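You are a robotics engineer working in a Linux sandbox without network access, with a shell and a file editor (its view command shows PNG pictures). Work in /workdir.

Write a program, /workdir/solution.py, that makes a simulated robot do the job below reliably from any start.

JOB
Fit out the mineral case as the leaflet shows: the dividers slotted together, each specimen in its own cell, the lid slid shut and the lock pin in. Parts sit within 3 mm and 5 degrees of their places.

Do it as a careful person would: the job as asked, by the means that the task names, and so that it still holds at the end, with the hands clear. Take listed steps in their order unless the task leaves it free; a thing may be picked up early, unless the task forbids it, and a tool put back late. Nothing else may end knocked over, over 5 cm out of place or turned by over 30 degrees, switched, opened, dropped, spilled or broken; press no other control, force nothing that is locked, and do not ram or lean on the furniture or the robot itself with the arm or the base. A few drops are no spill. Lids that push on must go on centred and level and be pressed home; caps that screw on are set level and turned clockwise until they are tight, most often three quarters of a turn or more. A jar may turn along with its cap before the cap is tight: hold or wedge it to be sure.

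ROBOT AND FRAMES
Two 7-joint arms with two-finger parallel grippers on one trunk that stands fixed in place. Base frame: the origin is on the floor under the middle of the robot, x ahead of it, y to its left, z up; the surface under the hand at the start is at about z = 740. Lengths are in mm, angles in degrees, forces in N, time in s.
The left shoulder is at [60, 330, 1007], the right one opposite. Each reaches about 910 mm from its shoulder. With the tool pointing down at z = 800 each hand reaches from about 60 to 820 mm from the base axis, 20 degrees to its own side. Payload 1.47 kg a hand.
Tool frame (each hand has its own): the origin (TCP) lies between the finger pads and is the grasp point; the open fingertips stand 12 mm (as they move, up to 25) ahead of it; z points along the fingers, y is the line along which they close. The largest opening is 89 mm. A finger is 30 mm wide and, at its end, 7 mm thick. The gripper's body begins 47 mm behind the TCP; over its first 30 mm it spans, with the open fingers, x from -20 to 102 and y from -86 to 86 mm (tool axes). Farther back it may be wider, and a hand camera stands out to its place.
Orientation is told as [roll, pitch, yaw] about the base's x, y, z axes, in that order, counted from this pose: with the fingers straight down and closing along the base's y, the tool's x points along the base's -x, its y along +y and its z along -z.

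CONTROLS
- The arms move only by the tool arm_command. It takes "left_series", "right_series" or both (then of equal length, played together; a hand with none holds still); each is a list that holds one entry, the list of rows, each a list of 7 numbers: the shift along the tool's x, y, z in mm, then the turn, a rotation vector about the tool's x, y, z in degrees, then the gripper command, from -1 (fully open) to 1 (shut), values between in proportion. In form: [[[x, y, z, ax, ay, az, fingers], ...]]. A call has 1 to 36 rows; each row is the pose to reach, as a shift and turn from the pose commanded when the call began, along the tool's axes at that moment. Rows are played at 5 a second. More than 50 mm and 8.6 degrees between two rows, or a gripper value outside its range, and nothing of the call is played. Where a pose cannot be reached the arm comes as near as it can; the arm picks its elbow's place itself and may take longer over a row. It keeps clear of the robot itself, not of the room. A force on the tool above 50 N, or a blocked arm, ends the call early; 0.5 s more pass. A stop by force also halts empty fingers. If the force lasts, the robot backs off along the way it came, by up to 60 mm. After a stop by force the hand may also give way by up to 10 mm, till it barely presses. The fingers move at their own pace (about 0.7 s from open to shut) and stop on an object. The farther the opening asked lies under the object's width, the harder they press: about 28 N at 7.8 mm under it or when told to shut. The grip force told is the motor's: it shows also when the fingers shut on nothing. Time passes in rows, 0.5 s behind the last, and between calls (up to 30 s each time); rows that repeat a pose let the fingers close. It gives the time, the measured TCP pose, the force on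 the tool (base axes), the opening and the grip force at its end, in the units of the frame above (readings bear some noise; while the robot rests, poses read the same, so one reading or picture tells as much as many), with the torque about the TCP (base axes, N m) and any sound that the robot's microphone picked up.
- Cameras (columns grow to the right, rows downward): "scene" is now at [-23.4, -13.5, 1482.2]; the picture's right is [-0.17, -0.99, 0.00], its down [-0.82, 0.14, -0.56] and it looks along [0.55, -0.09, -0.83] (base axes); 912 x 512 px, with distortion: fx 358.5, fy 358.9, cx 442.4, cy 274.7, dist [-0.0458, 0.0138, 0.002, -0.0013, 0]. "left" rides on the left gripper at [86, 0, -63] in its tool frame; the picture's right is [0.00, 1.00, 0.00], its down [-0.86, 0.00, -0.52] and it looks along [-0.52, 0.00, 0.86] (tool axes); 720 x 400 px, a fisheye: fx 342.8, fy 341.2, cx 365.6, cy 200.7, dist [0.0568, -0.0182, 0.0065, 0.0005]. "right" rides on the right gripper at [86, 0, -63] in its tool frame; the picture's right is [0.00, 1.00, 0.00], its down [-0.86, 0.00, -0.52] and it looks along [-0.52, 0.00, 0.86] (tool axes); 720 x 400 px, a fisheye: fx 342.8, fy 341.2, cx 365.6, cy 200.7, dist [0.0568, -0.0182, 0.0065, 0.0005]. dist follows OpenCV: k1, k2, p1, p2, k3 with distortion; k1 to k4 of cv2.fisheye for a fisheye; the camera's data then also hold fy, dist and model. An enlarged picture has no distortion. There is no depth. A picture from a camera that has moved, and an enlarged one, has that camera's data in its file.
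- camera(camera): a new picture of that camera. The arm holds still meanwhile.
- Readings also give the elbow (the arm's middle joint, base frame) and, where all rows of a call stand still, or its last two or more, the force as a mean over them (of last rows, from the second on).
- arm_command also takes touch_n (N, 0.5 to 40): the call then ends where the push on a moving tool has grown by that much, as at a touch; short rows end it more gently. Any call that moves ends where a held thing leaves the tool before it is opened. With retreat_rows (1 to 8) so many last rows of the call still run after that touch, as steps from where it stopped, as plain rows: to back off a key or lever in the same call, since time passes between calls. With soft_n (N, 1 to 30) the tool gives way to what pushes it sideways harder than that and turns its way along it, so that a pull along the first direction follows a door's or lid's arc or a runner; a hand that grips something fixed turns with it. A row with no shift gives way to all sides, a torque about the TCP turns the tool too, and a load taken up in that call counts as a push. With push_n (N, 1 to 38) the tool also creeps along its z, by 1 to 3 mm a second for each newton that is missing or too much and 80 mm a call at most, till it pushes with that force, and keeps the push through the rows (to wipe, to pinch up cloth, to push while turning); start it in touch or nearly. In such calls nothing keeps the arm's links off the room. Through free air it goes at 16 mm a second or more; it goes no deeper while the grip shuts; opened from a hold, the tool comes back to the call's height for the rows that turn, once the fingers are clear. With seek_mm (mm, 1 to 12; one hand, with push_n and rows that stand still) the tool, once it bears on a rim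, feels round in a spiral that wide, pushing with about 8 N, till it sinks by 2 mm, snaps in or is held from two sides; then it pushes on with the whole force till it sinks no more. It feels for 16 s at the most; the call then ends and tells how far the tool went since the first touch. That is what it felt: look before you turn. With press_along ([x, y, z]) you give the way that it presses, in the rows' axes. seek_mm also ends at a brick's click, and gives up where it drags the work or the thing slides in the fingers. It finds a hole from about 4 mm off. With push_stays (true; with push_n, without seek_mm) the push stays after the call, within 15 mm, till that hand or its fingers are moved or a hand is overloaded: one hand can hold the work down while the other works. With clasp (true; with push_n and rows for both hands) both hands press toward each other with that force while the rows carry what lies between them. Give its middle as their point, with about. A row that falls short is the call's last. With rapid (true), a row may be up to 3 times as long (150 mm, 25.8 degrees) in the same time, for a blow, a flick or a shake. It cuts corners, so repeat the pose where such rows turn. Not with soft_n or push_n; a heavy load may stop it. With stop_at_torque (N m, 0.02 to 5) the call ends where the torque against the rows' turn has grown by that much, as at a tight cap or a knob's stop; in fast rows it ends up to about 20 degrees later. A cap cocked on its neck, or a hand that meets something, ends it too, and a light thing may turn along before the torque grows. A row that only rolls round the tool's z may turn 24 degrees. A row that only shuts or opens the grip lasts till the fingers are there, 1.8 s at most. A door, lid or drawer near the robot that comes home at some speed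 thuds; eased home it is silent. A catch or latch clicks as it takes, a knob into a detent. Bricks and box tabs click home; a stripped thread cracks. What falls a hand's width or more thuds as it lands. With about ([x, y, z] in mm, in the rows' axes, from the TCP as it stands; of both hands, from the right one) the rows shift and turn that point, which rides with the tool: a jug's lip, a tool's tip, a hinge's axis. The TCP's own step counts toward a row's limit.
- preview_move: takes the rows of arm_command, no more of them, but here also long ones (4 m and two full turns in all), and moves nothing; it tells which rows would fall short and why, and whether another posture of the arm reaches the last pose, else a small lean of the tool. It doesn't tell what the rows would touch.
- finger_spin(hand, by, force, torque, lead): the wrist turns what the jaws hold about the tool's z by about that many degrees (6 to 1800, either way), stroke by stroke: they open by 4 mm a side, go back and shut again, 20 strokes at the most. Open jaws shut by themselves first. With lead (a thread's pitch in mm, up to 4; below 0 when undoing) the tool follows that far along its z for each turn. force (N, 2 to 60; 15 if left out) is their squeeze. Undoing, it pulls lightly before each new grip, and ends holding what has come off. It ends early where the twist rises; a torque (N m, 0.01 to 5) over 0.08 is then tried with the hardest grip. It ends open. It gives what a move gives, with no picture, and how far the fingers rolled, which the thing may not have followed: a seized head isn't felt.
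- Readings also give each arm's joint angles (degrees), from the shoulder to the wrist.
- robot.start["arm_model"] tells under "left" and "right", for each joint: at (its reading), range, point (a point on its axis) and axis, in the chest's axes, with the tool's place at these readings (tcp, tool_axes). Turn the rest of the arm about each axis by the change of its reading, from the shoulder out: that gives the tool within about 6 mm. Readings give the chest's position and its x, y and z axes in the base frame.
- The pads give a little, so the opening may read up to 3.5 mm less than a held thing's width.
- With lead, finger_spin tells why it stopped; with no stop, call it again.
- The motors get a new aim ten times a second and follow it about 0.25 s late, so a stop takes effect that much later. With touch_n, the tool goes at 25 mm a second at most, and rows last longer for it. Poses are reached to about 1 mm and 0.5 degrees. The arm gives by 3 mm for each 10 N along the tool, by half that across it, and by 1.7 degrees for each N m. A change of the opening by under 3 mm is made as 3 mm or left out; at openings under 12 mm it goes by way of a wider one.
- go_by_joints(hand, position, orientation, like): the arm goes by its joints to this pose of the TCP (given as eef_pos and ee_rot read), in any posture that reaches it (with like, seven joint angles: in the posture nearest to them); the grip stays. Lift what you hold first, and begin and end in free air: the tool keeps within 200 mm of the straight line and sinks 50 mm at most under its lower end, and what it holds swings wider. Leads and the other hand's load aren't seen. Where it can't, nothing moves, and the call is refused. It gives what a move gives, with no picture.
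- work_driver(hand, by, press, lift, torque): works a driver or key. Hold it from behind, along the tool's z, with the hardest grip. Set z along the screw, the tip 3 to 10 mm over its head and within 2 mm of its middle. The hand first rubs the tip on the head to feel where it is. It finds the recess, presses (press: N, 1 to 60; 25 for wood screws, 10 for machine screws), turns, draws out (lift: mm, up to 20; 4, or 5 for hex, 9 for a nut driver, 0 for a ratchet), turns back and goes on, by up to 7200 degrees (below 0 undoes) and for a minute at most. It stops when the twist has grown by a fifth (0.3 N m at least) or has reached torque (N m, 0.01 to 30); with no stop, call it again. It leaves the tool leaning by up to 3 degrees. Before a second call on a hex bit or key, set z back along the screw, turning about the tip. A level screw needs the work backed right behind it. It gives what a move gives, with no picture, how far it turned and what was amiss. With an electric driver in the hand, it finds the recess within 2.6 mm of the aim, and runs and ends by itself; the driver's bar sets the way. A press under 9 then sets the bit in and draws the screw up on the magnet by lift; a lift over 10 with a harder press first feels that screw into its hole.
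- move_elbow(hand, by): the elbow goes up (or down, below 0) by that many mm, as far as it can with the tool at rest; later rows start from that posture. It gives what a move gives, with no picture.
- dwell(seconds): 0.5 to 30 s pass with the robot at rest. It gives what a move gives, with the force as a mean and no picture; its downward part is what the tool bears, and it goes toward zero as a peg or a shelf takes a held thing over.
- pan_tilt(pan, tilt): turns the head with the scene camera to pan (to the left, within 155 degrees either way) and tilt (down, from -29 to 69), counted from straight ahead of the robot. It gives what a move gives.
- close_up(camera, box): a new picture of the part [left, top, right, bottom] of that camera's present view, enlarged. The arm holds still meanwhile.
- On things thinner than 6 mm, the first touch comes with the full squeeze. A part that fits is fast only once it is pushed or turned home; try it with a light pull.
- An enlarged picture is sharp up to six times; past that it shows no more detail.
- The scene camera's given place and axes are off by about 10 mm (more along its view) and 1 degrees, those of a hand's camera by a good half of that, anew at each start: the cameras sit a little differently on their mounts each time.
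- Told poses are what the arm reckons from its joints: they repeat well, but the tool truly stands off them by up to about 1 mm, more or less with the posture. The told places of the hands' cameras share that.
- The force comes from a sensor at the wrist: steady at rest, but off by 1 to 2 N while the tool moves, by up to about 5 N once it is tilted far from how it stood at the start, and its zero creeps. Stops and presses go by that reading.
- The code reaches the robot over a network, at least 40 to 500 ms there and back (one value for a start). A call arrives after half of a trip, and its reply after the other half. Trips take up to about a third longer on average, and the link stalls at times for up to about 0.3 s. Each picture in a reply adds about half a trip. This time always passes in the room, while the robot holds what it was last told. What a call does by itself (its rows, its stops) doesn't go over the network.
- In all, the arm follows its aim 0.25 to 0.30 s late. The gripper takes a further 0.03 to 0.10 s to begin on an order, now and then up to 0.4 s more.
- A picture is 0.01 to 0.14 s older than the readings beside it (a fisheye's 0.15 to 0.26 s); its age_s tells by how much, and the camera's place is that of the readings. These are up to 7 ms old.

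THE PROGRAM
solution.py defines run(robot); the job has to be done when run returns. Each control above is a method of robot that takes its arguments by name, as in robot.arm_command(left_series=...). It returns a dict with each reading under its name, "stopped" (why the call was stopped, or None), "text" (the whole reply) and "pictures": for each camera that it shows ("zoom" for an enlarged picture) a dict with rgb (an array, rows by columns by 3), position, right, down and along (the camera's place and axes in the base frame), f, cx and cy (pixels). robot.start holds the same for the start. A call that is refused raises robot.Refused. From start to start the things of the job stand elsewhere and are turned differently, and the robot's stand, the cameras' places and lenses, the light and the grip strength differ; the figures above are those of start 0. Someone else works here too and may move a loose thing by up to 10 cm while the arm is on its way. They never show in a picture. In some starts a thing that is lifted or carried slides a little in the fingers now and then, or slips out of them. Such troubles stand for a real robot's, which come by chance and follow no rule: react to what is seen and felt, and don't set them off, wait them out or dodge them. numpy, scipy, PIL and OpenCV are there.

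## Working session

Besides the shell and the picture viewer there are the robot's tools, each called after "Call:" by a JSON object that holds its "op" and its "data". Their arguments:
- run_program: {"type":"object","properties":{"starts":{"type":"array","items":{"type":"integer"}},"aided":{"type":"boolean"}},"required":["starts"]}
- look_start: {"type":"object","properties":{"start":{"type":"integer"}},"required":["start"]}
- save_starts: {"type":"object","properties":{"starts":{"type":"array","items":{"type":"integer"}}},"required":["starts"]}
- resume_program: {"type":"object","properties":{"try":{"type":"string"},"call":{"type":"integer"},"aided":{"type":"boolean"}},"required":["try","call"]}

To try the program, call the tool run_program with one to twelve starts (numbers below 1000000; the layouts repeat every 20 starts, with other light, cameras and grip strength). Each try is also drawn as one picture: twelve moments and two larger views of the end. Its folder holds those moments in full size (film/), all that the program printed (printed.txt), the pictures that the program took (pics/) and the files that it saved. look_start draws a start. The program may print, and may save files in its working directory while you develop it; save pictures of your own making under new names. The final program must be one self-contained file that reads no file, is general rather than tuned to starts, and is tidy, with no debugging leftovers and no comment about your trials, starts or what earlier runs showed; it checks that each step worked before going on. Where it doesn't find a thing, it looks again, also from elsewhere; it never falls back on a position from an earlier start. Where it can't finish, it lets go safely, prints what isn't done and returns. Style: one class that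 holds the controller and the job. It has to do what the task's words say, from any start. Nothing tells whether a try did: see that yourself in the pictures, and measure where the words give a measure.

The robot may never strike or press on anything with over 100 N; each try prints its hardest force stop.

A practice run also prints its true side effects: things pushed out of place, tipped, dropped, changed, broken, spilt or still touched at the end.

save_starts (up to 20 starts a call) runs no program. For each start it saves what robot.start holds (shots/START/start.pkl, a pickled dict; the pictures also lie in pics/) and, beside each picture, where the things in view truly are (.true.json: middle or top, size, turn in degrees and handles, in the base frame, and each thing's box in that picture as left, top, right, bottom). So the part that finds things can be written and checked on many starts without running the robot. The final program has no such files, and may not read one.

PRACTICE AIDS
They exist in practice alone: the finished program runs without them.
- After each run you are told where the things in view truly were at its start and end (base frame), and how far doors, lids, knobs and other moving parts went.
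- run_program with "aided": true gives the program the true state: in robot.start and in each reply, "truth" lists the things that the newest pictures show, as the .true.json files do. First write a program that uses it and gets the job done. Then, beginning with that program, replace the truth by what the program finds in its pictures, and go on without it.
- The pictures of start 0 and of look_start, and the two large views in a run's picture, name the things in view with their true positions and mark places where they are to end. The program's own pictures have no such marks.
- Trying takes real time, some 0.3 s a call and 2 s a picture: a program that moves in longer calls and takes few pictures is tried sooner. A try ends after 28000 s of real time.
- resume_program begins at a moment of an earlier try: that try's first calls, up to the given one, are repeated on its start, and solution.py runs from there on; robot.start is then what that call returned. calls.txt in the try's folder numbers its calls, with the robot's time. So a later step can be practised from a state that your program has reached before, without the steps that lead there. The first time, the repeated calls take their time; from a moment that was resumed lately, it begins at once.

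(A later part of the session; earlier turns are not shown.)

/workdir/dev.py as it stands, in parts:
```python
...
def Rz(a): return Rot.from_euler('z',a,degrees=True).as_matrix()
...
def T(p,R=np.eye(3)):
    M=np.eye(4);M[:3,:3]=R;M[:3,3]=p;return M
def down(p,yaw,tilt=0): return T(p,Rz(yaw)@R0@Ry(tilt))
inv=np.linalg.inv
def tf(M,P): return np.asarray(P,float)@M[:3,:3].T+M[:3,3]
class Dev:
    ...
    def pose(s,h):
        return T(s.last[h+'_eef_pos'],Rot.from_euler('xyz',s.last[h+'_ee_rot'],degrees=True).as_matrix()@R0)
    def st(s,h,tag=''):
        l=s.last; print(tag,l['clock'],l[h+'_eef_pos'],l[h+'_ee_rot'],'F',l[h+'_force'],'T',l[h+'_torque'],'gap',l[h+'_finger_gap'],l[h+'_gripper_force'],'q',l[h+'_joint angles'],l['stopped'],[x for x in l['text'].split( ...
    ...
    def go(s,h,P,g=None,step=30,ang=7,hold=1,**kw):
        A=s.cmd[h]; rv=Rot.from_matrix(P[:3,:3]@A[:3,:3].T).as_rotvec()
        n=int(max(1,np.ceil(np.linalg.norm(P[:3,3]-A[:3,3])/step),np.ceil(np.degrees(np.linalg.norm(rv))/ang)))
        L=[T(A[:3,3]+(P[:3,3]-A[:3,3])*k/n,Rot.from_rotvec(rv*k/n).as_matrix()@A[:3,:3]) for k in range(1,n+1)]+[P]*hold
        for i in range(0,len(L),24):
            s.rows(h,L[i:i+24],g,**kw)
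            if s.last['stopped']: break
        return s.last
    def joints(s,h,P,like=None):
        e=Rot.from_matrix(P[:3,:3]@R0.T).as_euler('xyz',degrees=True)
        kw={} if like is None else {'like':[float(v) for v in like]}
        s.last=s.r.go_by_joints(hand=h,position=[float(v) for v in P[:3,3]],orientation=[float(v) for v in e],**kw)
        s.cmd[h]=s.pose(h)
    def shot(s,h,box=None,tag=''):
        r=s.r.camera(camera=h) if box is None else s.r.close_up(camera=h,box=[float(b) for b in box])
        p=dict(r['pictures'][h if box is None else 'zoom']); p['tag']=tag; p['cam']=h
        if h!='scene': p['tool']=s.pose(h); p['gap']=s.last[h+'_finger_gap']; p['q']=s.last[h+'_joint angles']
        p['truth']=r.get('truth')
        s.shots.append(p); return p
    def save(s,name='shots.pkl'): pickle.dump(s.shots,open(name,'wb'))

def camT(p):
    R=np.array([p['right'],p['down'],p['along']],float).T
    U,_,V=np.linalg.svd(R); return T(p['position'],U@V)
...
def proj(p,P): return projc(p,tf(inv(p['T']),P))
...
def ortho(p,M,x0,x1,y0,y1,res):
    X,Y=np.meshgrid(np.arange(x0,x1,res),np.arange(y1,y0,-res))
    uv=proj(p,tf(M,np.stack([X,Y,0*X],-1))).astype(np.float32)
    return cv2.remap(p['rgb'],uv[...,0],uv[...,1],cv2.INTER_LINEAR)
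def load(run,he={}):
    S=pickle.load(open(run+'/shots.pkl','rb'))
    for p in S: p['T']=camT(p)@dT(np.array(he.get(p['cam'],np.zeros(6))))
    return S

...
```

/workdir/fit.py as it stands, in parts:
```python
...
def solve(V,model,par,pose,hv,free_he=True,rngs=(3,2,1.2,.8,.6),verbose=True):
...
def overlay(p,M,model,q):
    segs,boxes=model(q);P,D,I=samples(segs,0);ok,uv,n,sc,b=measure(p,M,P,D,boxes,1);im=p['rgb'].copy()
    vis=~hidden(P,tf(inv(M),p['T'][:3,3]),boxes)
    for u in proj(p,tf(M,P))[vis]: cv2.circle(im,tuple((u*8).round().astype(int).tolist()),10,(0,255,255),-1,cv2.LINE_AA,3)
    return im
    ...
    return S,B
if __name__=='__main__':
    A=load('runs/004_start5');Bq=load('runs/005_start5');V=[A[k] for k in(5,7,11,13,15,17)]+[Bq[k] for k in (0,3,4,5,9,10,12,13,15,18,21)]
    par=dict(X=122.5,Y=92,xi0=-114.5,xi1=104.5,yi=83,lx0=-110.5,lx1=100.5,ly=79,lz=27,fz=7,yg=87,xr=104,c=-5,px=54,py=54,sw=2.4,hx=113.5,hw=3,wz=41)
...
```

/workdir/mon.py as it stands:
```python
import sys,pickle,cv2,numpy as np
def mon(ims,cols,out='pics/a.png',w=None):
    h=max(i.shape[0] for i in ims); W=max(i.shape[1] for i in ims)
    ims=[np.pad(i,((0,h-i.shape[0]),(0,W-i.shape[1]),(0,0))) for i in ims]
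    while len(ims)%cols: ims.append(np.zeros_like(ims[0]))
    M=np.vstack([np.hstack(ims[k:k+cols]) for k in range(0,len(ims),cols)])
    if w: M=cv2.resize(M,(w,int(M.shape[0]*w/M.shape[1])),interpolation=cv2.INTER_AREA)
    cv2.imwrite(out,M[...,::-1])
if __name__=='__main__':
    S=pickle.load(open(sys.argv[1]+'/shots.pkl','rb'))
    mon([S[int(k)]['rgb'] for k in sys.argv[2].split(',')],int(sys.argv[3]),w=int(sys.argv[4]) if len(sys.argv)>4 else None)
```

View /workdir/pics/a.png

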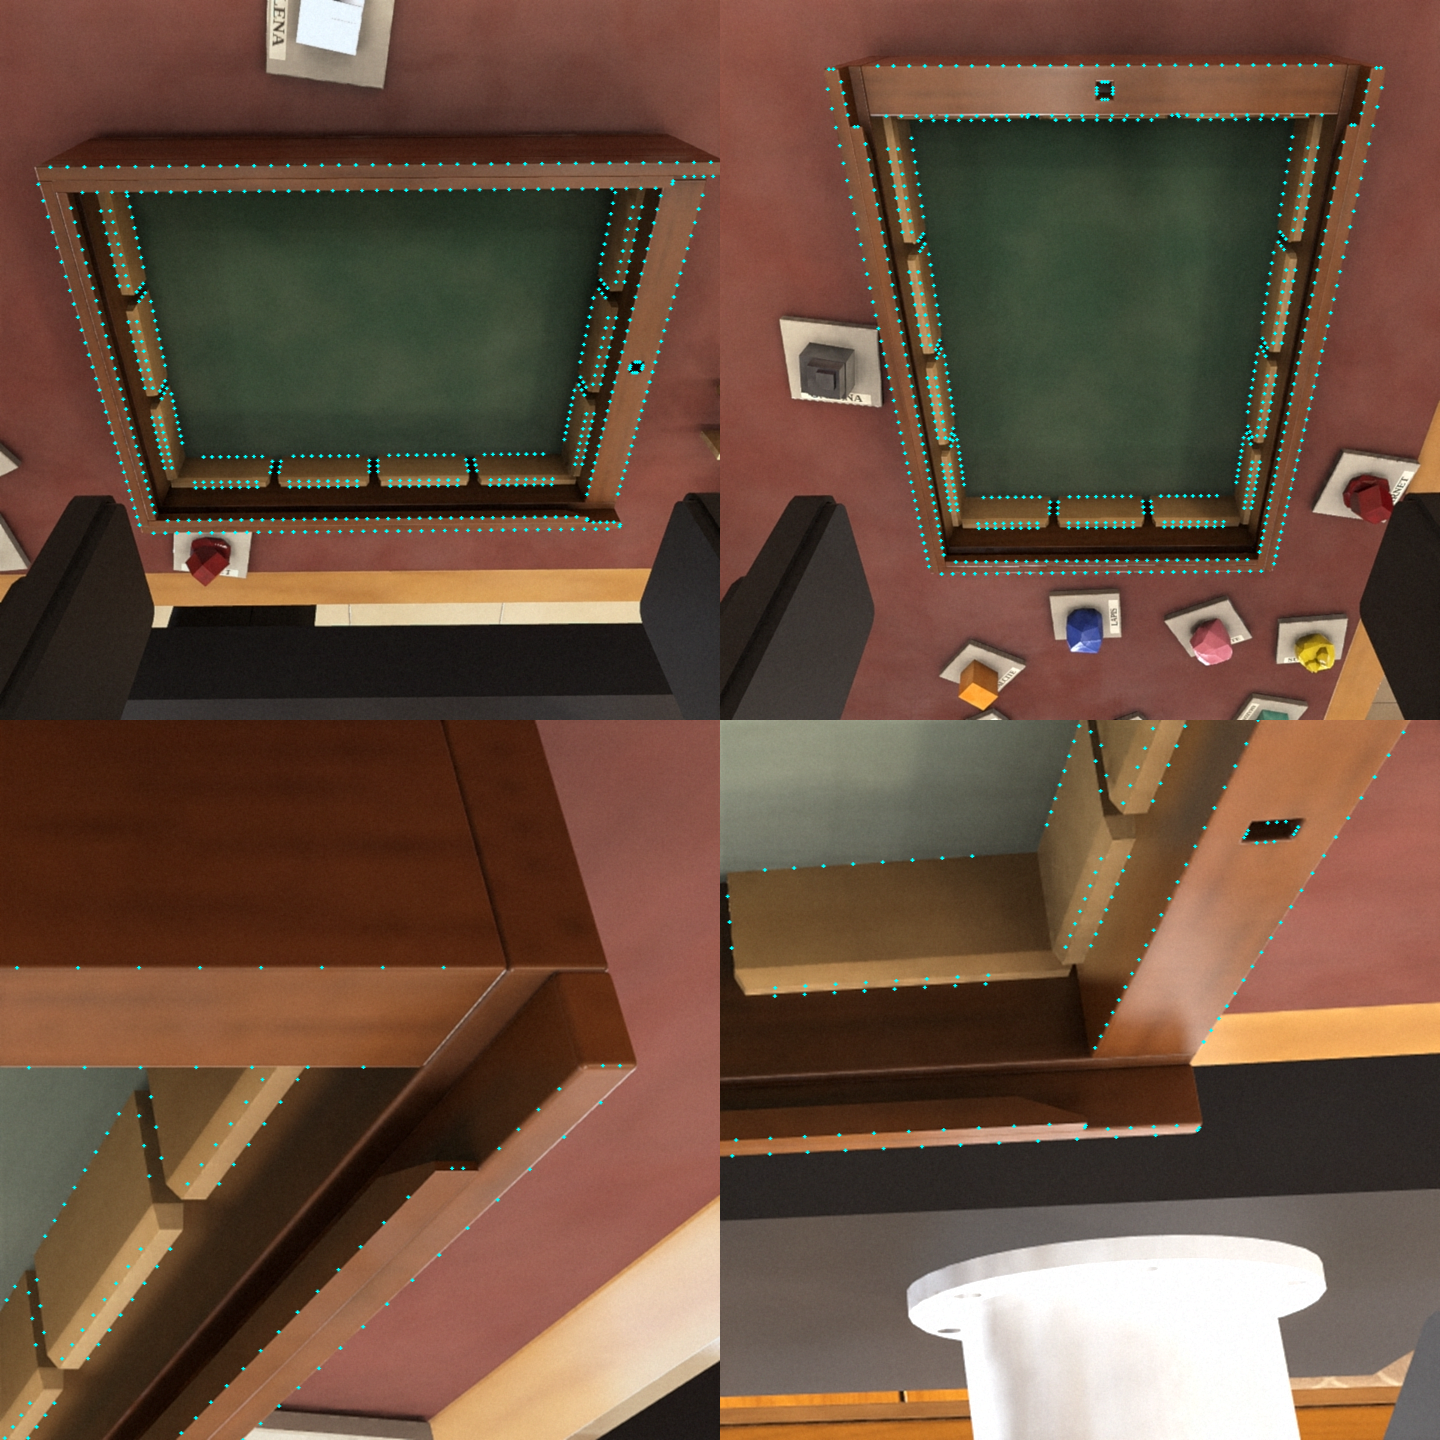

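```bash
cd /workdir; cat > f2.py <<'E'
from fit import *
def grid(im,x0,y1,res,st=10):
    im=im.copy()
    for x in range(int(np.ceil(x0/st))*st,int(x0+im.shape[1]*res),st):
        u=int(round((x-x0)/res)); im[::5,min(u,im.shape[1]-1)]=255
        if x%(2*st)==0: cv2.putText(im,str(x),(u+2,12),0,.4,(255,255,255))
    for y in range(int(np.ceil((y1-im.shape[0]*res)/st))*st,int(y1),st):
        v=int(round((y1-y)/res)); im[min(v,len(im)-1),::5]=255
        if y%(2*st)==0: cv2.putText(im,str(y),(2,v-2),0,.4,(255,255,255))
    return im
HE={'right':[-4.26,1.73,2.94,-.25,.37,.12]}
if __name__=='__main__':
    A=load('runs/004_start5',HE);B=load('runs/005_start5',HE)
    M=T([597,-472,744],Rz(98))
    mon([grid(ortho(p,M,-135,135,-105,105,.35),-135,105,.35) for p in (B[24],B[27])],2)
E
python3 f2.py
```

```text
(no output)
```

View /workdir/pics/a.png

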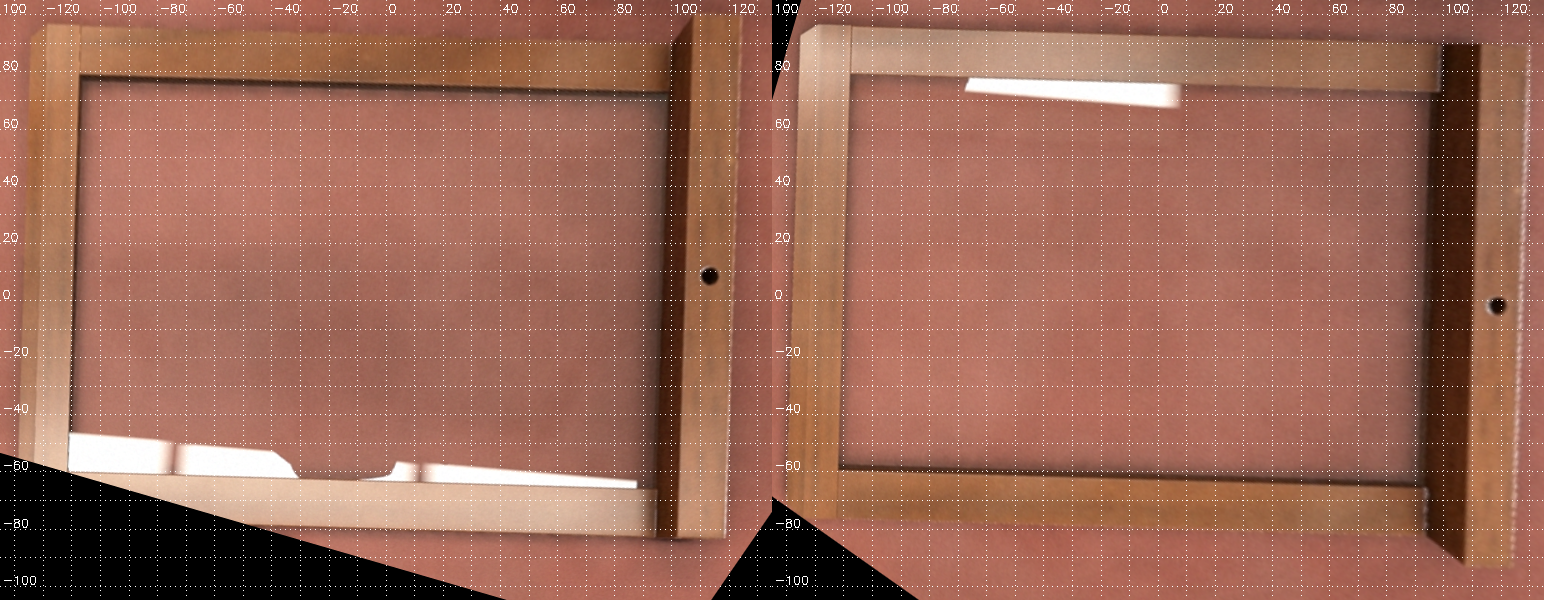

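```bash
cd /workdir; cat > f3.py <<'E'
from f2 import *
def lid(q):
    x0,xi,Y,yi,t,h0,hh,hx,hr,xt,tt=[q[k] for k in 'x0 xi Y yi t h0 hh hx hr xt tt'.split()];h1=122.5;S=[]
    for s in(-1,1):
        S+=[((xi+2,s*Y,t),(h0-2,s*Y,t),30),((xi+2,s*yi,t),(h0-2,s*yi,t),30),((h0+2,s*Y,hh),(h1-2,s*Y,hh),4),((hx+s*hr,-.3,hh),(hx+s*hr,.3,hh),1),((hx-.3,s*hr,hh),(hx+.3,s*hr,hh),1)]
    S+=[((x0,-Y+6,tt),(x0,Y-6,tt),25),((xi,-yi+2,t),(xi,yi-2,t),25),((h0,-Y+2,hh),(h0,Y-2,hh),25),((h1,-Y+2,hh),(h1,Y-2,hh),25),((h0,-Y+2,t),(h0,-yi-1,t),5),((h0,Y-2,t),(h0,yi+1,t),5)]
    return S,[(h0,h1,-Y,Y,0,hh)]
def rack(q):
    S=[];B=[]
    for k in range(5):
        L=q['Ls'] if k<3 else q['Ll'];y=q['p']*(k-2)+q['y%d'%k];w=q['w'];z=q['z']
        e=[-L+1,L-1] if k<3 else [-L+1,-60,-48,-6,6,48,60,L-1]
        for s in(-1,1):
            for a,b in zip(e[::2],e[1::2]): S.append(((a,y+s*w,z),(b,y+s*w,z),int((b-a)/6)))
            S.append(((s*L,y-1,z),(s*L,y+1,z),2))
        B.append((-L,L,y-w,y+w,7,z))
    return S,B
A=load('runs/004_start5',HE);B=load('runs/005_start5',HE)
V=[B[k] for k in(24,27,28,29,30,31,33,36,37,39)]+[A[k] for k in(25,27,29)]
o=tf(T([597,-472,744],Rz(98)),[-10,7,0])
M,q,h=solve(V,lid,dict(x0=-116.5,xi=-99.5,Y=86,yi=69,t=4,h0=106.5,hh=21,hx=114.5,hr=2.8,xt=-108,tt=2),[o[0],o[1],96.2],HE['right'],False)
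ims=[overlay(V[k],M,lid,q) for k in(1,4)]
V=[A[k] for k in(19,21,23)]
M,q,h=solve(V,rack,dict(Ls=82,Ll=109,p=30,w=2,z=27,y0=0,y1=0,y2=0,y3=0,y4=0),[400,-445,-90],HE['right'],False,rngs=(2,1,.7))
# side views of dividers, rack top view
ims2=[grid(ortho(V[1],M@T([0,62,0],Rx(90)),-115,115,0,32,.16),-115,32,.16,5),grid(ortho(V[0],M@T([0,2,0],Rx(90)),-115,115,0,32,.16),-115,32,.16,5),grid(ortho(V[0],M@T([0,0,14]),-115,200,-90,90,.32),-115,90,.32,10)]
W=1440;cv2.imwrite('pics/a.png',np.vstack([np.pad(i,((0,0),(0,W-i.shape[1]),(0,0))) for i in ims2])[...,::-1])
E
python3 f3.py
```

```text
3 [0.14 0.24 0.58] 2236
2 [0.1  0.21 0.45] 2267
1.2 [0.09 0.2  0.42] 2261
0.8 [0.09 0.2  0.41] 2261
0.6 [0.08 0.19 0.43] 2261
pose [ 591.64 -482.55   96.25] he [-4.26  2.2   2.94 -0.25  0.37  0.12]
{'x0': -117.45, 'xi': -99.76, 'Y': 86.14, 'yi': 69.5, 't': 4.38, 'h0': 106.83, 'hh': 18.24, 'hx': 114.91, 'hr': 2.56, 'xt': -108.0, 'tt': 3.32}
E [[0.4, -0.0, -0.0], [-0.1, 0.2, 0.5], [0.1, -0.0, 0.3], [-0.0, 0.1, 0.0], [-0.2, -0.3, 0.6], [-0.2, -0.0, -0.0], [-0.2, -0.0, -0.0], [0.2, -0.0, -0.1], [0.1, 0.0, 0.0], [-0.2, -0.5, 0.0], [-0.2, 0.3, -0.3], [0.2, 0.0, -0.3], [0.1, 0.0, -0.3]]Traceback (most recent call last):
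  File "/workdir/f3.py", line 24, in <module>
    M,q,h=solve(V,rack,dict(Ls=82,Ll=109,p=30,w=2,z=27,y0=0,y1=0,y2=0,y3=0,y4=0),[400,-445,-90],HE['right'],False,rngs=(2,1,.7))
          ~~~~~^^^^^^^^^^^^^^^^^^^^^^^^^^^^^^^^^^^^^^^^^^^^^^^^^^^^^^^^^^^^^^^^^^^^^^^^^^^^^^^^^^^^^^^^^^^^^^^^^^^^^^^^^^^^^^^^^
  File "/workdir/fit.py", line 45, in solve
    r=least_squares(res,x,loss='cauchy',f_scale=rng/5,max_nfev=12);x=r.x
    return func(*args, **kwargs)
    result = trf(vector_fun.fun, vector_fun.jac, x0, f0, J0, lb, ub, ftol, xtol,
                 gtol, max_nfev, x_scale, loss_function, tr_solver,
                 tr_options.copy(), verbose, callback=callback_wrapped)
    return trf_no_bounds(
        fun, jac, x0, f0, J0, ftol, xtol, gtol, max_nfev, x_scale,
        loss_function, tr_solver, tr_options, verbose, callback=callback)
    f_new = fun(x_new)
    self._update_fun()
    ~~~~~~~~~~~~~~~~^^
    self.f = self.fun_wrapped(xp_copy(self.x))
             ~~~~~~~~~~~~~~~~^^^^^^^^^^^^^^^^^
    return np.atleast_1d(self.fun(x))
                         ~~~~~~~~^^^
    return self.f(x, *self.args, **self.kwargs)
           ~~~~~~^^^^^^^^^^^^^^^^^^^^^^^^^^^^^^
  File "/workdir/fit.py", line 43, in res
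    out.append((((projc(p,tf(inv(cam(p,h,e)),P[ok]))-uv[ok])*n[ok]).sum(1))/sc[ok])
                                             ~^^^^
IndexError: boolean index did not match indexed array along axis 0; size of axis is 402 but size of corresponding boolean axis is 302
```

View /workdir/pics/a.png

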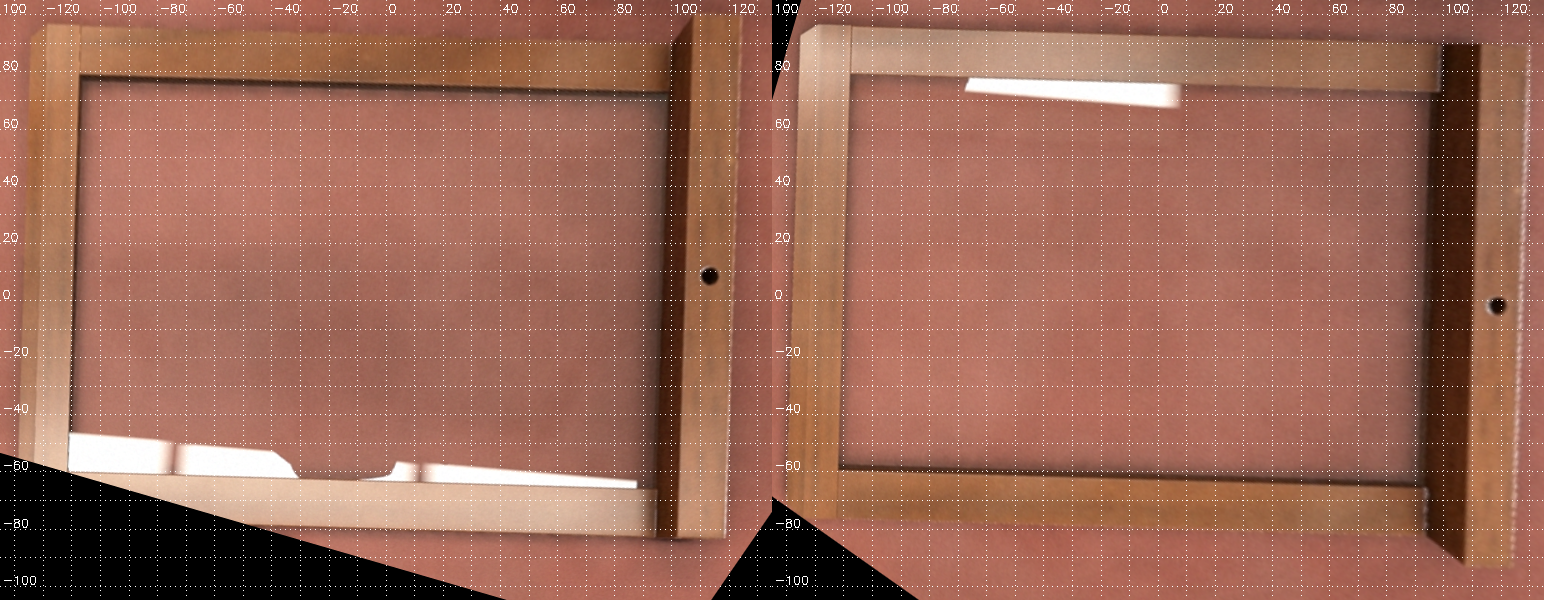

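```bash
cd /workdir
sed -i 's/int((b-a)\/6)/(26 if k<3 else 7)/; /^V=\[B\[k\] for k in(24/,/^ims=\[overlay/d' f3.py; python3 f3.py
```

```text
2 [0.03 0.06 0.09] 887
1 [0.03 0.06 0.09] 887
0.7 [0.03 0.05 0.08] 887
pose [ 399.96 -444.83  -89.92] he [-4.16  1.73  2.94 -0.25  0.37  0.16]
{'Ls': 82.55, 'Ll': 109.63, 'p': 30.11, 'w': 2.03, 'z': 27.02, 'y0': -0.04, 'y1': -0.02, 'y2': 0.0, 'y3': 0.02, 'y4': -0.0}
E [[0.3, -0.2, 0.1], [-0.3, -0.1, -0.4], [0.0, 0.2, 0.2]]
```

View /workdir/pics/a.png

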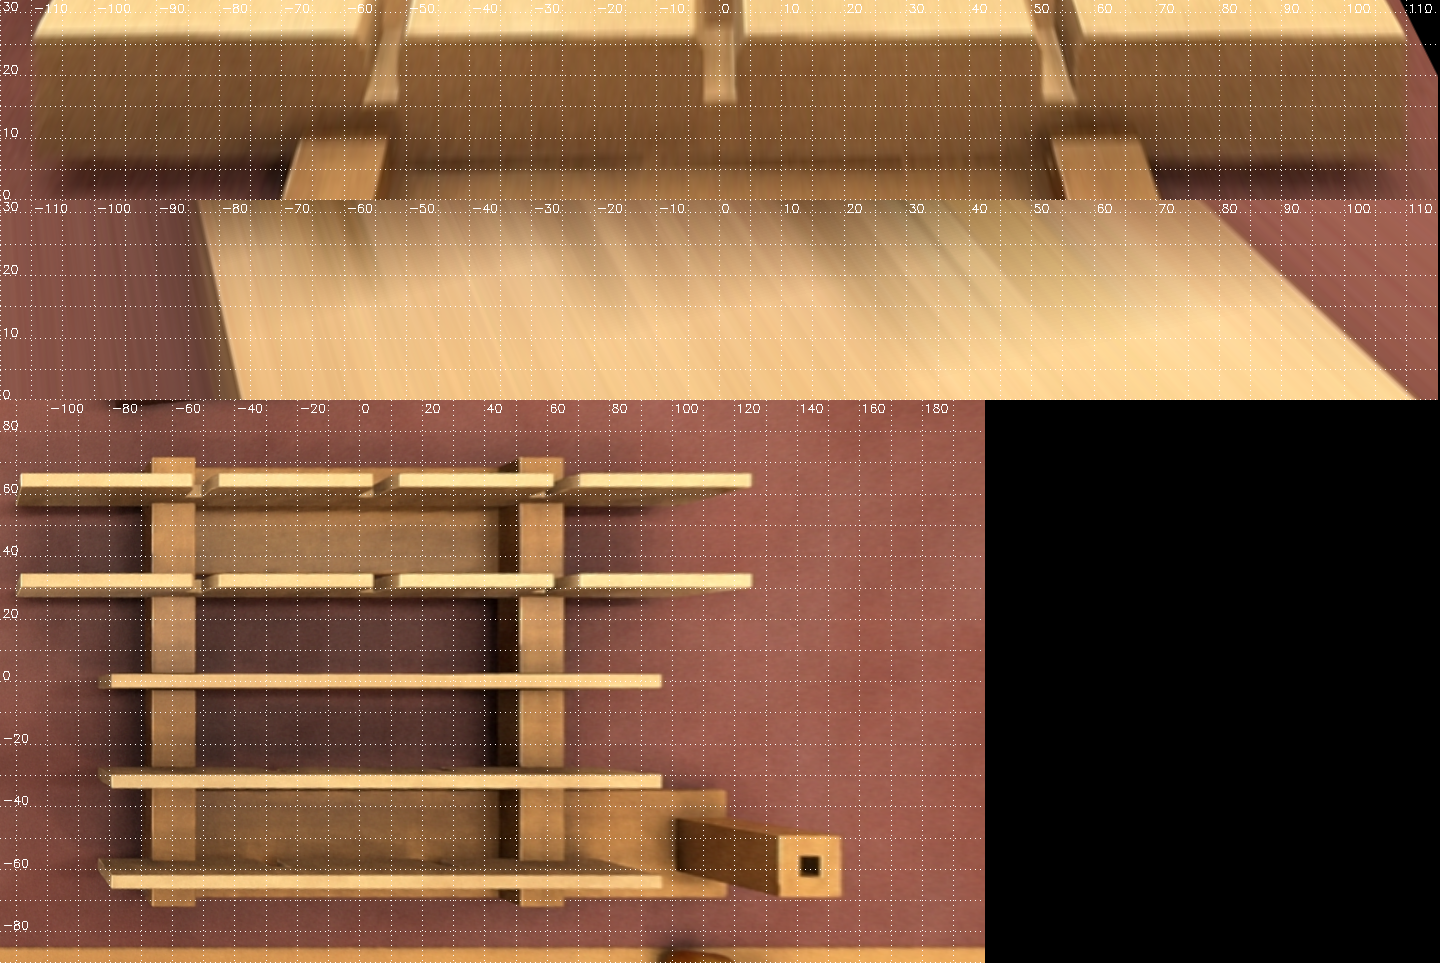

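```bash
cd /workdir
python3 - <<'E'
from dev import *
from scipy.optimize import least_squares
d=pickle.load(open('shots/0/start.pkl','rb'))
for h,s in(('right',-1),('left',1)):
    m=d['arm_model'][h]
    def fk(q):
        M=np.eye(4)
        for a,p,q0,v in zip(m['axis'],m['point'],m['at'],q):
            R=Rot.from_rotvec(np.array(a)*(v-q0),degrees=True).as_matrix();M=M@T(np.array(p)-R@p,R)
        return T([0,0,1007])@M@T(m['tcp'],np.array(m['tool_axes']).T)
    for P in (down([200,s*640,1050],180+s*60),down([400,s*330,1000],180)):
        def r(q):
            D=inv(P)@fk(q);return np.r_[D[:3,3],Rot.from_matrix(D[:3,:3]).as_rotvec(degrees=True)*5,q[2]]
        print(h,least_squares(r,[0,-20,0,120,0,80,0]).x.round(1))
E
cat > solution.py <<'E'
import sys,os; sys.path.insert(0,'/workdir')
from dev import *
def szoom(d,X,half,tag):
    p=dict(d.r.start['pictures']['scene']); p['T']=camT(p); u=proj(p,np.array(X,float)); a=half*p['f']/np.linalg.norm(np.array(X)-p['position'])
    return d.shot('scene',[max(0,u[0]-a),max(0,u[1]-a*.56),min(911,u[0]+a),min(511,u[1]+a*.56)],tag)
def run(robot):
    d=Dev(robot)
    d.joints('left',down([200,640,1050],240),[-66,-30,0,132,0,78,-6]); d.st('left')
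    d.joints('right',down([200,-640,1050],120),[-66,-30,0,132,0,78,-6]); d.st('right')
    t=d.shot('scene',None,'whole')['truth']
    for x in (380,640):
        for y in (300,-80,-470): szoom(d,[x,y,740],290,'survey')
    sp=[a for a in t if 'specimen' in a['name']]; c=[a for a in t if 'case' in a['name']][0]
    for h,sy in (('left',330),('right',-330)):
        def roll_go(P,yaw):
            y0=d.yaw
            for k in range(1,5):
                d.cmd[h]=d.pose(h) if k==1 else d.cmd[h]
                if k==1: p0=d.cmd[h][:3,3].copy()
                if abs(yaw-y0)>100 and k==2: d.go(h,down((p0+P)/2,(y0+yaw)/2),step=45,ang=8,hold=0)
            d.go(h,down(P,yaw),step=45,ang=8); d.yaw=yaw
        d.yaw=240 if h=='left' else 120
        if h=='left':
            for P,yaw in (([380,330,1030],270),([430,130,1030],270),([430,200,1030],180)):
                roll_go(np.array(P,float),yaw); d.shot(h,None,'high')
            for a in sp:
                X=np.array(a['centre'])
                if np.hypot(X[0]-60,X[1]-sy)<600 and X[1]>60 and X[0]<c['centre'][0]+110:
                    roll_go(np.array([X[0],X[1],850]),230); p=d.shot(h,[285,130,445,290],'spec'); p['obj']=a
            roll_go(np.array([380,330,1030.]),240); d.joints('left',down([200,640,1050],240),[-66,-30,0,132,0,78,-6])
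        else:
            for P,yaw in (([400,-520,1030],90),([400,-300,1030],90),([430,-200,1030],180)):
                roll_go(np.array(P,float),yaw); d.shot(h,None,'high')
            cx,cy=c['centre'][:2]
            for yaw,z in ((90,940),(180,940),(270,940),(225,880),(135,880)):
                e=Rz(yaw)@[1,0,0]; roll_go(np.array([min(cx,620),cy,z])-e*(0.6*(z+63-770)-86)*.6,yaw); d.shot(h,[150,0,580,340],'case')
            if abs(cx-495)<2:
                for g,yaw in ((.43,180),(.43,90),(.9,180)):
                    d.cmd[h]=d.pose(h); d.go(h,down([400,-100,1150],yaw,-55 if yaw==180 else 0),g,hold=4); szoom(d,tf(d.pose(h),[0,0,-30]),130,'finger')['hand']=d.pose(h)
                    d.st(h); d.last=robot.dwell(seconds=1); d.st(h); p=d.shot(h,None,'fingerview'); print(inv(d.pose(h))@camT(p))
    d.save()
E
```

```text
right [-65.7 -27.2  -0.  129.1  -0.   78.1  -5.7]
right [  0.  -26.6  -0.  136.8  -0.   69.8   0. ]
left [-65.7 -27.2   0.  129.1   0.   78.1  -5.7]
left [  0.  -26.6   0.  136.8   0.   69.8   0. ]
```

Call:
{"op": "run_program", "data": {"starts": [5,12,15], "aided": true}}

```text
start 5: the program ran to its end; ended at 102 s after 59 calls; force stops 0; side effects: none; picture: runs/006_start5/film.png
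truly, at the start (base frame, mm): mineral case middle [495.0, -158.0, 765.0], turned -90.0 degrees; short divider middle [340.0, -445.0, 757.0], turned -90.0 degrees; short divider middle [370.0, -445.0, 757.0], turned -90.0 degrees; short divider middle [400.0, -445.0, 757.0], turned -90.0 degrees; long divider middle [430.0, -445.0, 757.0], turned -90.0 degrees; long divider middle [460.0, -445.0, 757.0], turned -90.0 degrees; pyrite specimen middle [460.0, 305.0, 755.0], turned -23.0 degrees; malachite specimen middle [637.0, 327.0, 755.0], turned 160.0 degrees; quartz specimen middle [585.0, 217.0, 755.0], turned -55.0 degrees; garnet specimen middle [339.0, -52.0, 753.0], turned -101.0 degrees; lapis specimen middle [504.0, 65.0, 754.0], turned -87.0 degrees; calcite specimen middle [582.0, 128.0, 753.0], turned -125.0 degrees; obsidian specimen middle [363.0, 296.0, 755.0], turned 169.0 degrees; sulphur specimen middle [343.0, 95.0, 755.0], turned -174.0 degrees; amethyst specimen middle [470.0, 224.0, 755.0], turned -56.0 degrees; galena specimen middle [632.0, -140.0, 754.0], turned 172.0 degrees
truly, at the end (base frame, mm): mineral case middle [495.0, -158.0, 765.0], turned -90.0 degrees; short divider middle [340.0, -445.0, 757.0], turned -90.0 degrees; short divider middle [370.0, -445.0, 757.0], turned -90.0 degrees; short divider middle [400.0, -445.0, 757.0], turned -90.0 degrees; long divider middle [430.0, -445.0, 757.0], turned -90.0 degrees; long divider middle [460.0, -445.0, 757.0], turned -90.0 degrees; pyrite specimen middle [460.0, 305.0, 755.0], turned -23.0 degrees; malachite specimen middle [637.0, 327.0, 755.0], turned 160.0 degrees; quartz specimen middle [585.0, 217.0, 755.0], turned -55.0 degrees; garnet specimen middle [339.0, -52.0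, 753.0], turned -101.0 degrees; lapis specimen middle [504.0, 65.0, 754.0], turned -87.0 degrees; calcite specimen middle [582.0, 128.0, 753.0], turned -125.0 degrees; obsidian specimen middle [363.0, 296.0, 755.0], turned 169.0 degrees; sulphur specimen middle [343.0, 95.0, 755.0], turned -174.0 degrees; amethyst specimen middle [470.0, 224.0, 755.0], turned -56.0 degrees; galena specimen middle [632.0, -140.0, 754.0], turned 172.0 degrees
 3.8 [199.5, 640.4, 1049.4] [0.1, -0.1, -120.0] F [-0.3, -0.1, 0.1] T [0.01, -0.03, 0.0] gap 88.7 0.1 q [-66.4, -27.0, 0.4, 129.0, 0.3, 78.1, -6.0] None []
 7.9 [199.7, -639.7, 1050.2] [-0.2, 0.1, 119.8] F [0.0, 0.0, 0.2] T [0.01, 0.0, 0.0] gap 88.7 0.0 q [-66.2, -27.2, 0.3, 129.1, 0.3, 78.1, -5.8] None []
 82.4 [398.6, -99.6, 1149.5] [-0.4, -54.6, -179.9] F [0.0, 0.1, -0.3] T [0.0, 0.04, 0.04] gap 25.7 0.1 q [-11.2, 47.0, 68.7, 52.3, 5.2, 138.3, 65.2] None []
 85.0 [398.5, -99.6, 1149.5] [-0.4, -54.6, -179.9] F [0.1, 0.1, -0.2] T [-0.01, 0.04, 0.04] gap 25.7 0.0 q [-11.2, 47.0, 68.7, 52.3, 5.2, 138.3, 65.2] None []
[[-4.78221818e-04 -8.55033520e-01 -5.18572512e-01  8.65349803e+01]
 [ 9.99999870e-01 -5.00708602e-04 -9.66096659e-05 -3.62150099e-01]
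 [-1.77049215e-04 -5.18572491e-01  8.55033649e-01 -6.28994914e+01]
 [ 0.00000000e+00  0.00000000e+00  0.00000000e+00  1.00000000e+00]]
 90.3 [400.6, -100.3, 1149.6] [0.3, 0.2, 90.2] F [0.1, 0.0, -0.2] T [0.01, 0.0, -0.01] gap 25.7 0.1 q [-48.8, -30.3, 58.9, 96.7, 25.8, 99.5, 100.4] None []
 92.9 [400.6, -100.3, 1149.6] [0.3, 0.2, 90.2] F [0.2, 0.1, -0.1] T [-0.01, 0.02, -0.01] gap 25.7 0.1 q [-48.8, -30.3, 58.9, 96.7, 25.8, 99.5, 100.4] None []
[[ 1.04409369e-03 -8.56174654e-01 -5.16685467e-01  8.64251439e+01]
 [ 9.99997935e-01 -7.01583163e-06  2.03237439e-03 -1.07026458e+00]
 [-1.74369242e-03 -5.16686522e-01  8.56172879e-01 -6.28051673e+01]
 [ 0.00000000e+00  0.00000000e+00  0.00000000e+00  1.00000000e+00]]
 98.2 [399.4, -99.5, 1150.5] [0.2, -54.9, 179.9] F [0.0, 0.3, -0.1] T [-0.03, 0.01, 0.07] gap 3.7 0.1 q [-10.4, 48.5, 70.4, 50.7, 4.1, 139.3, 66.9] None []
 100.8 [399.3, -99.5, 1150.5] [0.2, -54.9, 179.9] F [0.0, 0.0, -0.1] T [0.01, 0.01, 0.03] gap 3.7 0.0 q [-10.4, 48.5, 70.4, 50.7, 4.1, 139.3, 66.9] None []
[[-1.63618159e-04 -8.55098015e-01 -5.18466351e-01  8.64401198e+01]
 [ 9.99999947e-01  6.86880550e-06 -3.26909648e-04 -7.57168092e-01]
 [ 2.83101036e-04 -5.18466377e-01  8.55097969e-01 -6.28215121e+01]
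 [ 0.00000000e+00  0.00000000e+00  0.00000000e+00  1.00000000e+00]]

start 12: the program ran to its end; ended at 67 s after 41 calls; force stops 0; side effects: none; picture: runs/006_start12/film.png
truly, at the start (base frame, mm): mineral case middle [542.0, -240.0, 765.0], turned -177.0 degrees; short divider middle [322.0, -477.0, 757.0], turned -88.0 degrees; short divider middle [352.0, -476.0, 757.0], turned -88.0 degrees; short divider middle [382.0, -475.0, 757.0], turned -88.0 degrees; long divider middle [412.0, -474.0, 757.0], turned -88.0 degrees; long divider middle [442.0, -473.0, 757.0], turned -88.0 degrees; pyrite specimen middle [498.0, 58.0, 755.0], turned -71.0 degrees; malachite specimen middle [324.0, 130.0, 755.0], turned 50.0 degrees; quartz specimen middle [422.0, 38.0, 755.0], turned -101.0 degrees; garnet specimen middle [528.0, -100.0, 753.0], turned -8.0 degrees; lapis specimen middle [443.0, 235.0, 754.0], turned -60.0 degrees; calcite specimen middle [604.0, 24.0, 753.0], turned -109.0 degrees; obsidian specimen middle [321.0, 49.0, 755.0], turned 162.0 degrees; sulphur specimen middle [365.0, -119.0, 755.0], turned 178.0 degrees; amethyst specimen middle [457.0, 152.0, 755.0], turned -46.0 degrees; galena specimen middle [581.0, 166.0, 754.0], turned 161.0 degrees
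truly, at the end (base frame, mm): mineral case middle [542.0, -240.0, 765.0], turned -177.0 degrees; short divider middle [322.0, -477.0, 757.0], turned -88.0 degrees; short divider middle [352.0, -476.0, 757.0], turned -88.0 degrees; short divider middle [382.0, -475.0, 757.0], turned -88.0 degrees; long divider middle [412.0, -474.0, 757.0], turned -88.0 degrees; long divider middle [442.0, -473.0, 757.0], turned -88.0 degrees; pyrite specimen middle [498.0, 58.0, 755.0], turned -71.0 degrees; malachite specimen middle [324.0, 130.0, 755.0], turned 50.0 degrees; quartz specimen middle [422.0, 38.0, 755.0], turned -101.0 degrees; garnet specimen middle [528.0, -100.0, 753.0], turned -8.0 degrees; lapis specimen middle [443.0, 235.0, 754.0], turned -60.0 degrees; calcite specimen middle [604.0, 24.0, 753.0], turned -109.0 degrees; obsidian specimen middle [321.0, 49.0, 755.0], turned 162.0 degrees; sulphur specimen middle [365.0, -119.0, 755.0], turned 178.0 degrees; amethyst specimen middle [457.0, 152.0, 755.0], turned -46.0 degrees; galena specimen middle [581.0, 166.0, 754.0], turned 161.0 degrees
 3.7 [200.0, 640.3, 1049.6] [0.2, 0.0, -120.0] F [0.1, 0.0, 0.1] T [0.0, 0.01, 0.0] gap 89.0 0.1 q [-65.7, -27.0, -0.1, 129.0, 0.1, 78.1, -5.9] None []
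 7.8 [199.5, -639.9, 1049.5] [-0.1, 0.1, 120.1] F [0.0, 0.0, 0.0] T [0.0, 0.0, -0.01] gap 89.0 0.1 q [-65.3, -27.3, -0.5, 129.3, -0.1, 77.9, -5.8] None []

start 15: the program ran to its end; ended at 74 s after 47 calls; force stops 0; side effects: none; picture: runs/006_start15/film.png
truly, at the start (base frame, mm): mineral case middle [455.0, -66.0, 765.0], turned -88.0 degrees; short divider middle [272.0, -388.0, 757.0], turned -92.0 degrees; short divider middle [302.0, -390.0, 757.0], turned -92.0 degrees; short divider middle [332.0, -391.0, 757.0], turned -92.0 degrees; long divider middle [362.0, -392.0, 757.0], turned -92.0 degrees; long divider middle [392.0, -393.0, 757.0], turned -92.0 degrees; pyrite specimen middle [413.0, 415.0, 755.0], turned -106.0 degrees; malachite specimen middle [614.0, 368.0, 755.0], turned -28.0 degrees; quartz specimen middle [454.0, 129.0, 755.0], turned -50.0 degrees; garnet specimen middle [287.0, -165.0, 753.0], turned -168.0 degrees; lapis specimen middle [612.0, 14.0, 754.0], turned 5.0 degrees; calcite specimen middle [540.0, 138.0, 753.0], turned -127.0 degrees; obsidian specimen middle [351.0, 141.0, 755.0], turned 64.0 degrees; sulphur specimen middle [261.0, 137.0, 755.0], turned 117.0 degrees; amethyst specimen middle [498.0, 381.0, 755.0], turned -38.0 degrees; galena specimen middle [353.0, 251.0, 754.0], turned -153.0 degrees
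truly, at the end (base frame, mm): mineral case middle [455.0, -66.0, 765.0], turned -88.0 degrees; short divider middle [272.0, -388.0, 757.0], turned -92.0 degrees; short divider middle [302.0, -390.0, 757.0], turned -92.0 degrees; short divider middle [332.0, -391.0, 757.0], turned -92.0 degrees; long divider middle [362.0, -392.0, 757.0], turned -92.0 degrees; long divider middle [392.0, -393.0, 757.0], turned -92.0 degrees; pyrite specimen middle [413.0, 415.0, 755.0], turned -106.0 degrees; malachite specimen middle [614.0, 368.0, 755.0], turned -28.0 degrees; quartz specimen middle [454.0, 129.0, 755.0], turned -50.0 degrees; garnet specimen middle [287.0, -165.0, 753.0], turned -168.0 degrees; lapis specimen middle [612.0, 14.0, 754.0], turned 5.0 degrees; calcite specimen middle [540.0, 138.0, 753.0], turned -127.0 degrees; obsidian specimen middle [351.0, 141.0, 755.0], turned 64.0 degrees; sulphur specimen middle [261.0, 137.0, 755.0], turned 117.0 degrees; amethyst specimen middle [498.0, 381.0, 755.0], turned -38.0 degrees; galena specimen middle [353.0, 251.0, 754.0], turned -153.0 degrees
 3.8 [200.1, 640.2, 1049.8] [-0.1, -0.3, -120.0] F [0.1, 0.0, 0.0] T [0.0, 0.01, 0.0] gap 88.8 0.0 q [-66.1, -26.9, 0.3, 128.8, 0.1, 78.4, -5.8] None []
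 7.7 [200.0, -640.5, 1049.5] [0.0, -0.1, 120.0] F [0.1, 0.1, 0.0] T [-0.02, 0.02, -0.01] gap 88.8 0.2 q [-66.3, -27.0, 0.4, 129.0, 0.2, 78.1, -5.9] None []
```

```bash
cd /workdir; python3 - <<'E'
from f2 import *
S=load('runs/006_start5')
print([(i,p['tag']) for i,p in enumerate(S)])
F=[p for p in S if p['tag']=='finger']
ims=[]
for p,k in zip(F,('yz','xz','yz')):
    M=p['hand']@(T([0,0,0],np.array([[0,0,-1],[1,0,0],[0,-1,0.]])) if k=='yz' else T([0,0,0],np.array([[1,0,0],[0,0,1],[0,-1,0.]])))
    d=tf(inv(p['hand']),p['T'][:3,3]);print(d/np.linalg.norm(d))
    im=ortho(p,M,-75,75,-45,90,.25); im=(255*(im/255.)**.55).astype(np.uint8)
    ims.append(grid(im,-75,90,.25))
w=[cv2.resize(load('runs/006_start%d'%s)[0]['rgb'],(600,337),interpolation=cv2.INTER_AREA) for s in(5,12,15)]
cv2.imwrite('pics/a.png',np.vstack([np.hstack(ims),np.hstack(w)])[...,::-1])
E
```

```text
[(0, 'whole'), (1, 'survey'), (2, 'survey'), (3, 'survey'), (4, 'survey'), (5, 'survey'), (6, 'survey'), (7, 'high'), (8, 'high'), (9, 'high'), (10, 'spec'), (11, 'spec'), (12, 'spec'), (13, 'spec'), (14, 'spec'), (15, 'spec'), (16, 'spec'), (17, 'high'), (18, 'high'), (19, 'high'), (20, 'case'), (21, 'case'), (22, 'case'), (23, 'case'), (24, 'case'), (25, 'finger'), (26, 'fingerview'), (27, 'finger'), (28, 'fingerview'), (29, 'finger'), (30, 'fingerview')]
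[-0.948332   -0.15398727  0.27740645]
[-0.1559731   0.77890116 -0.60744166]
[-0.94653616 -0.15402138  0.28345496]
```

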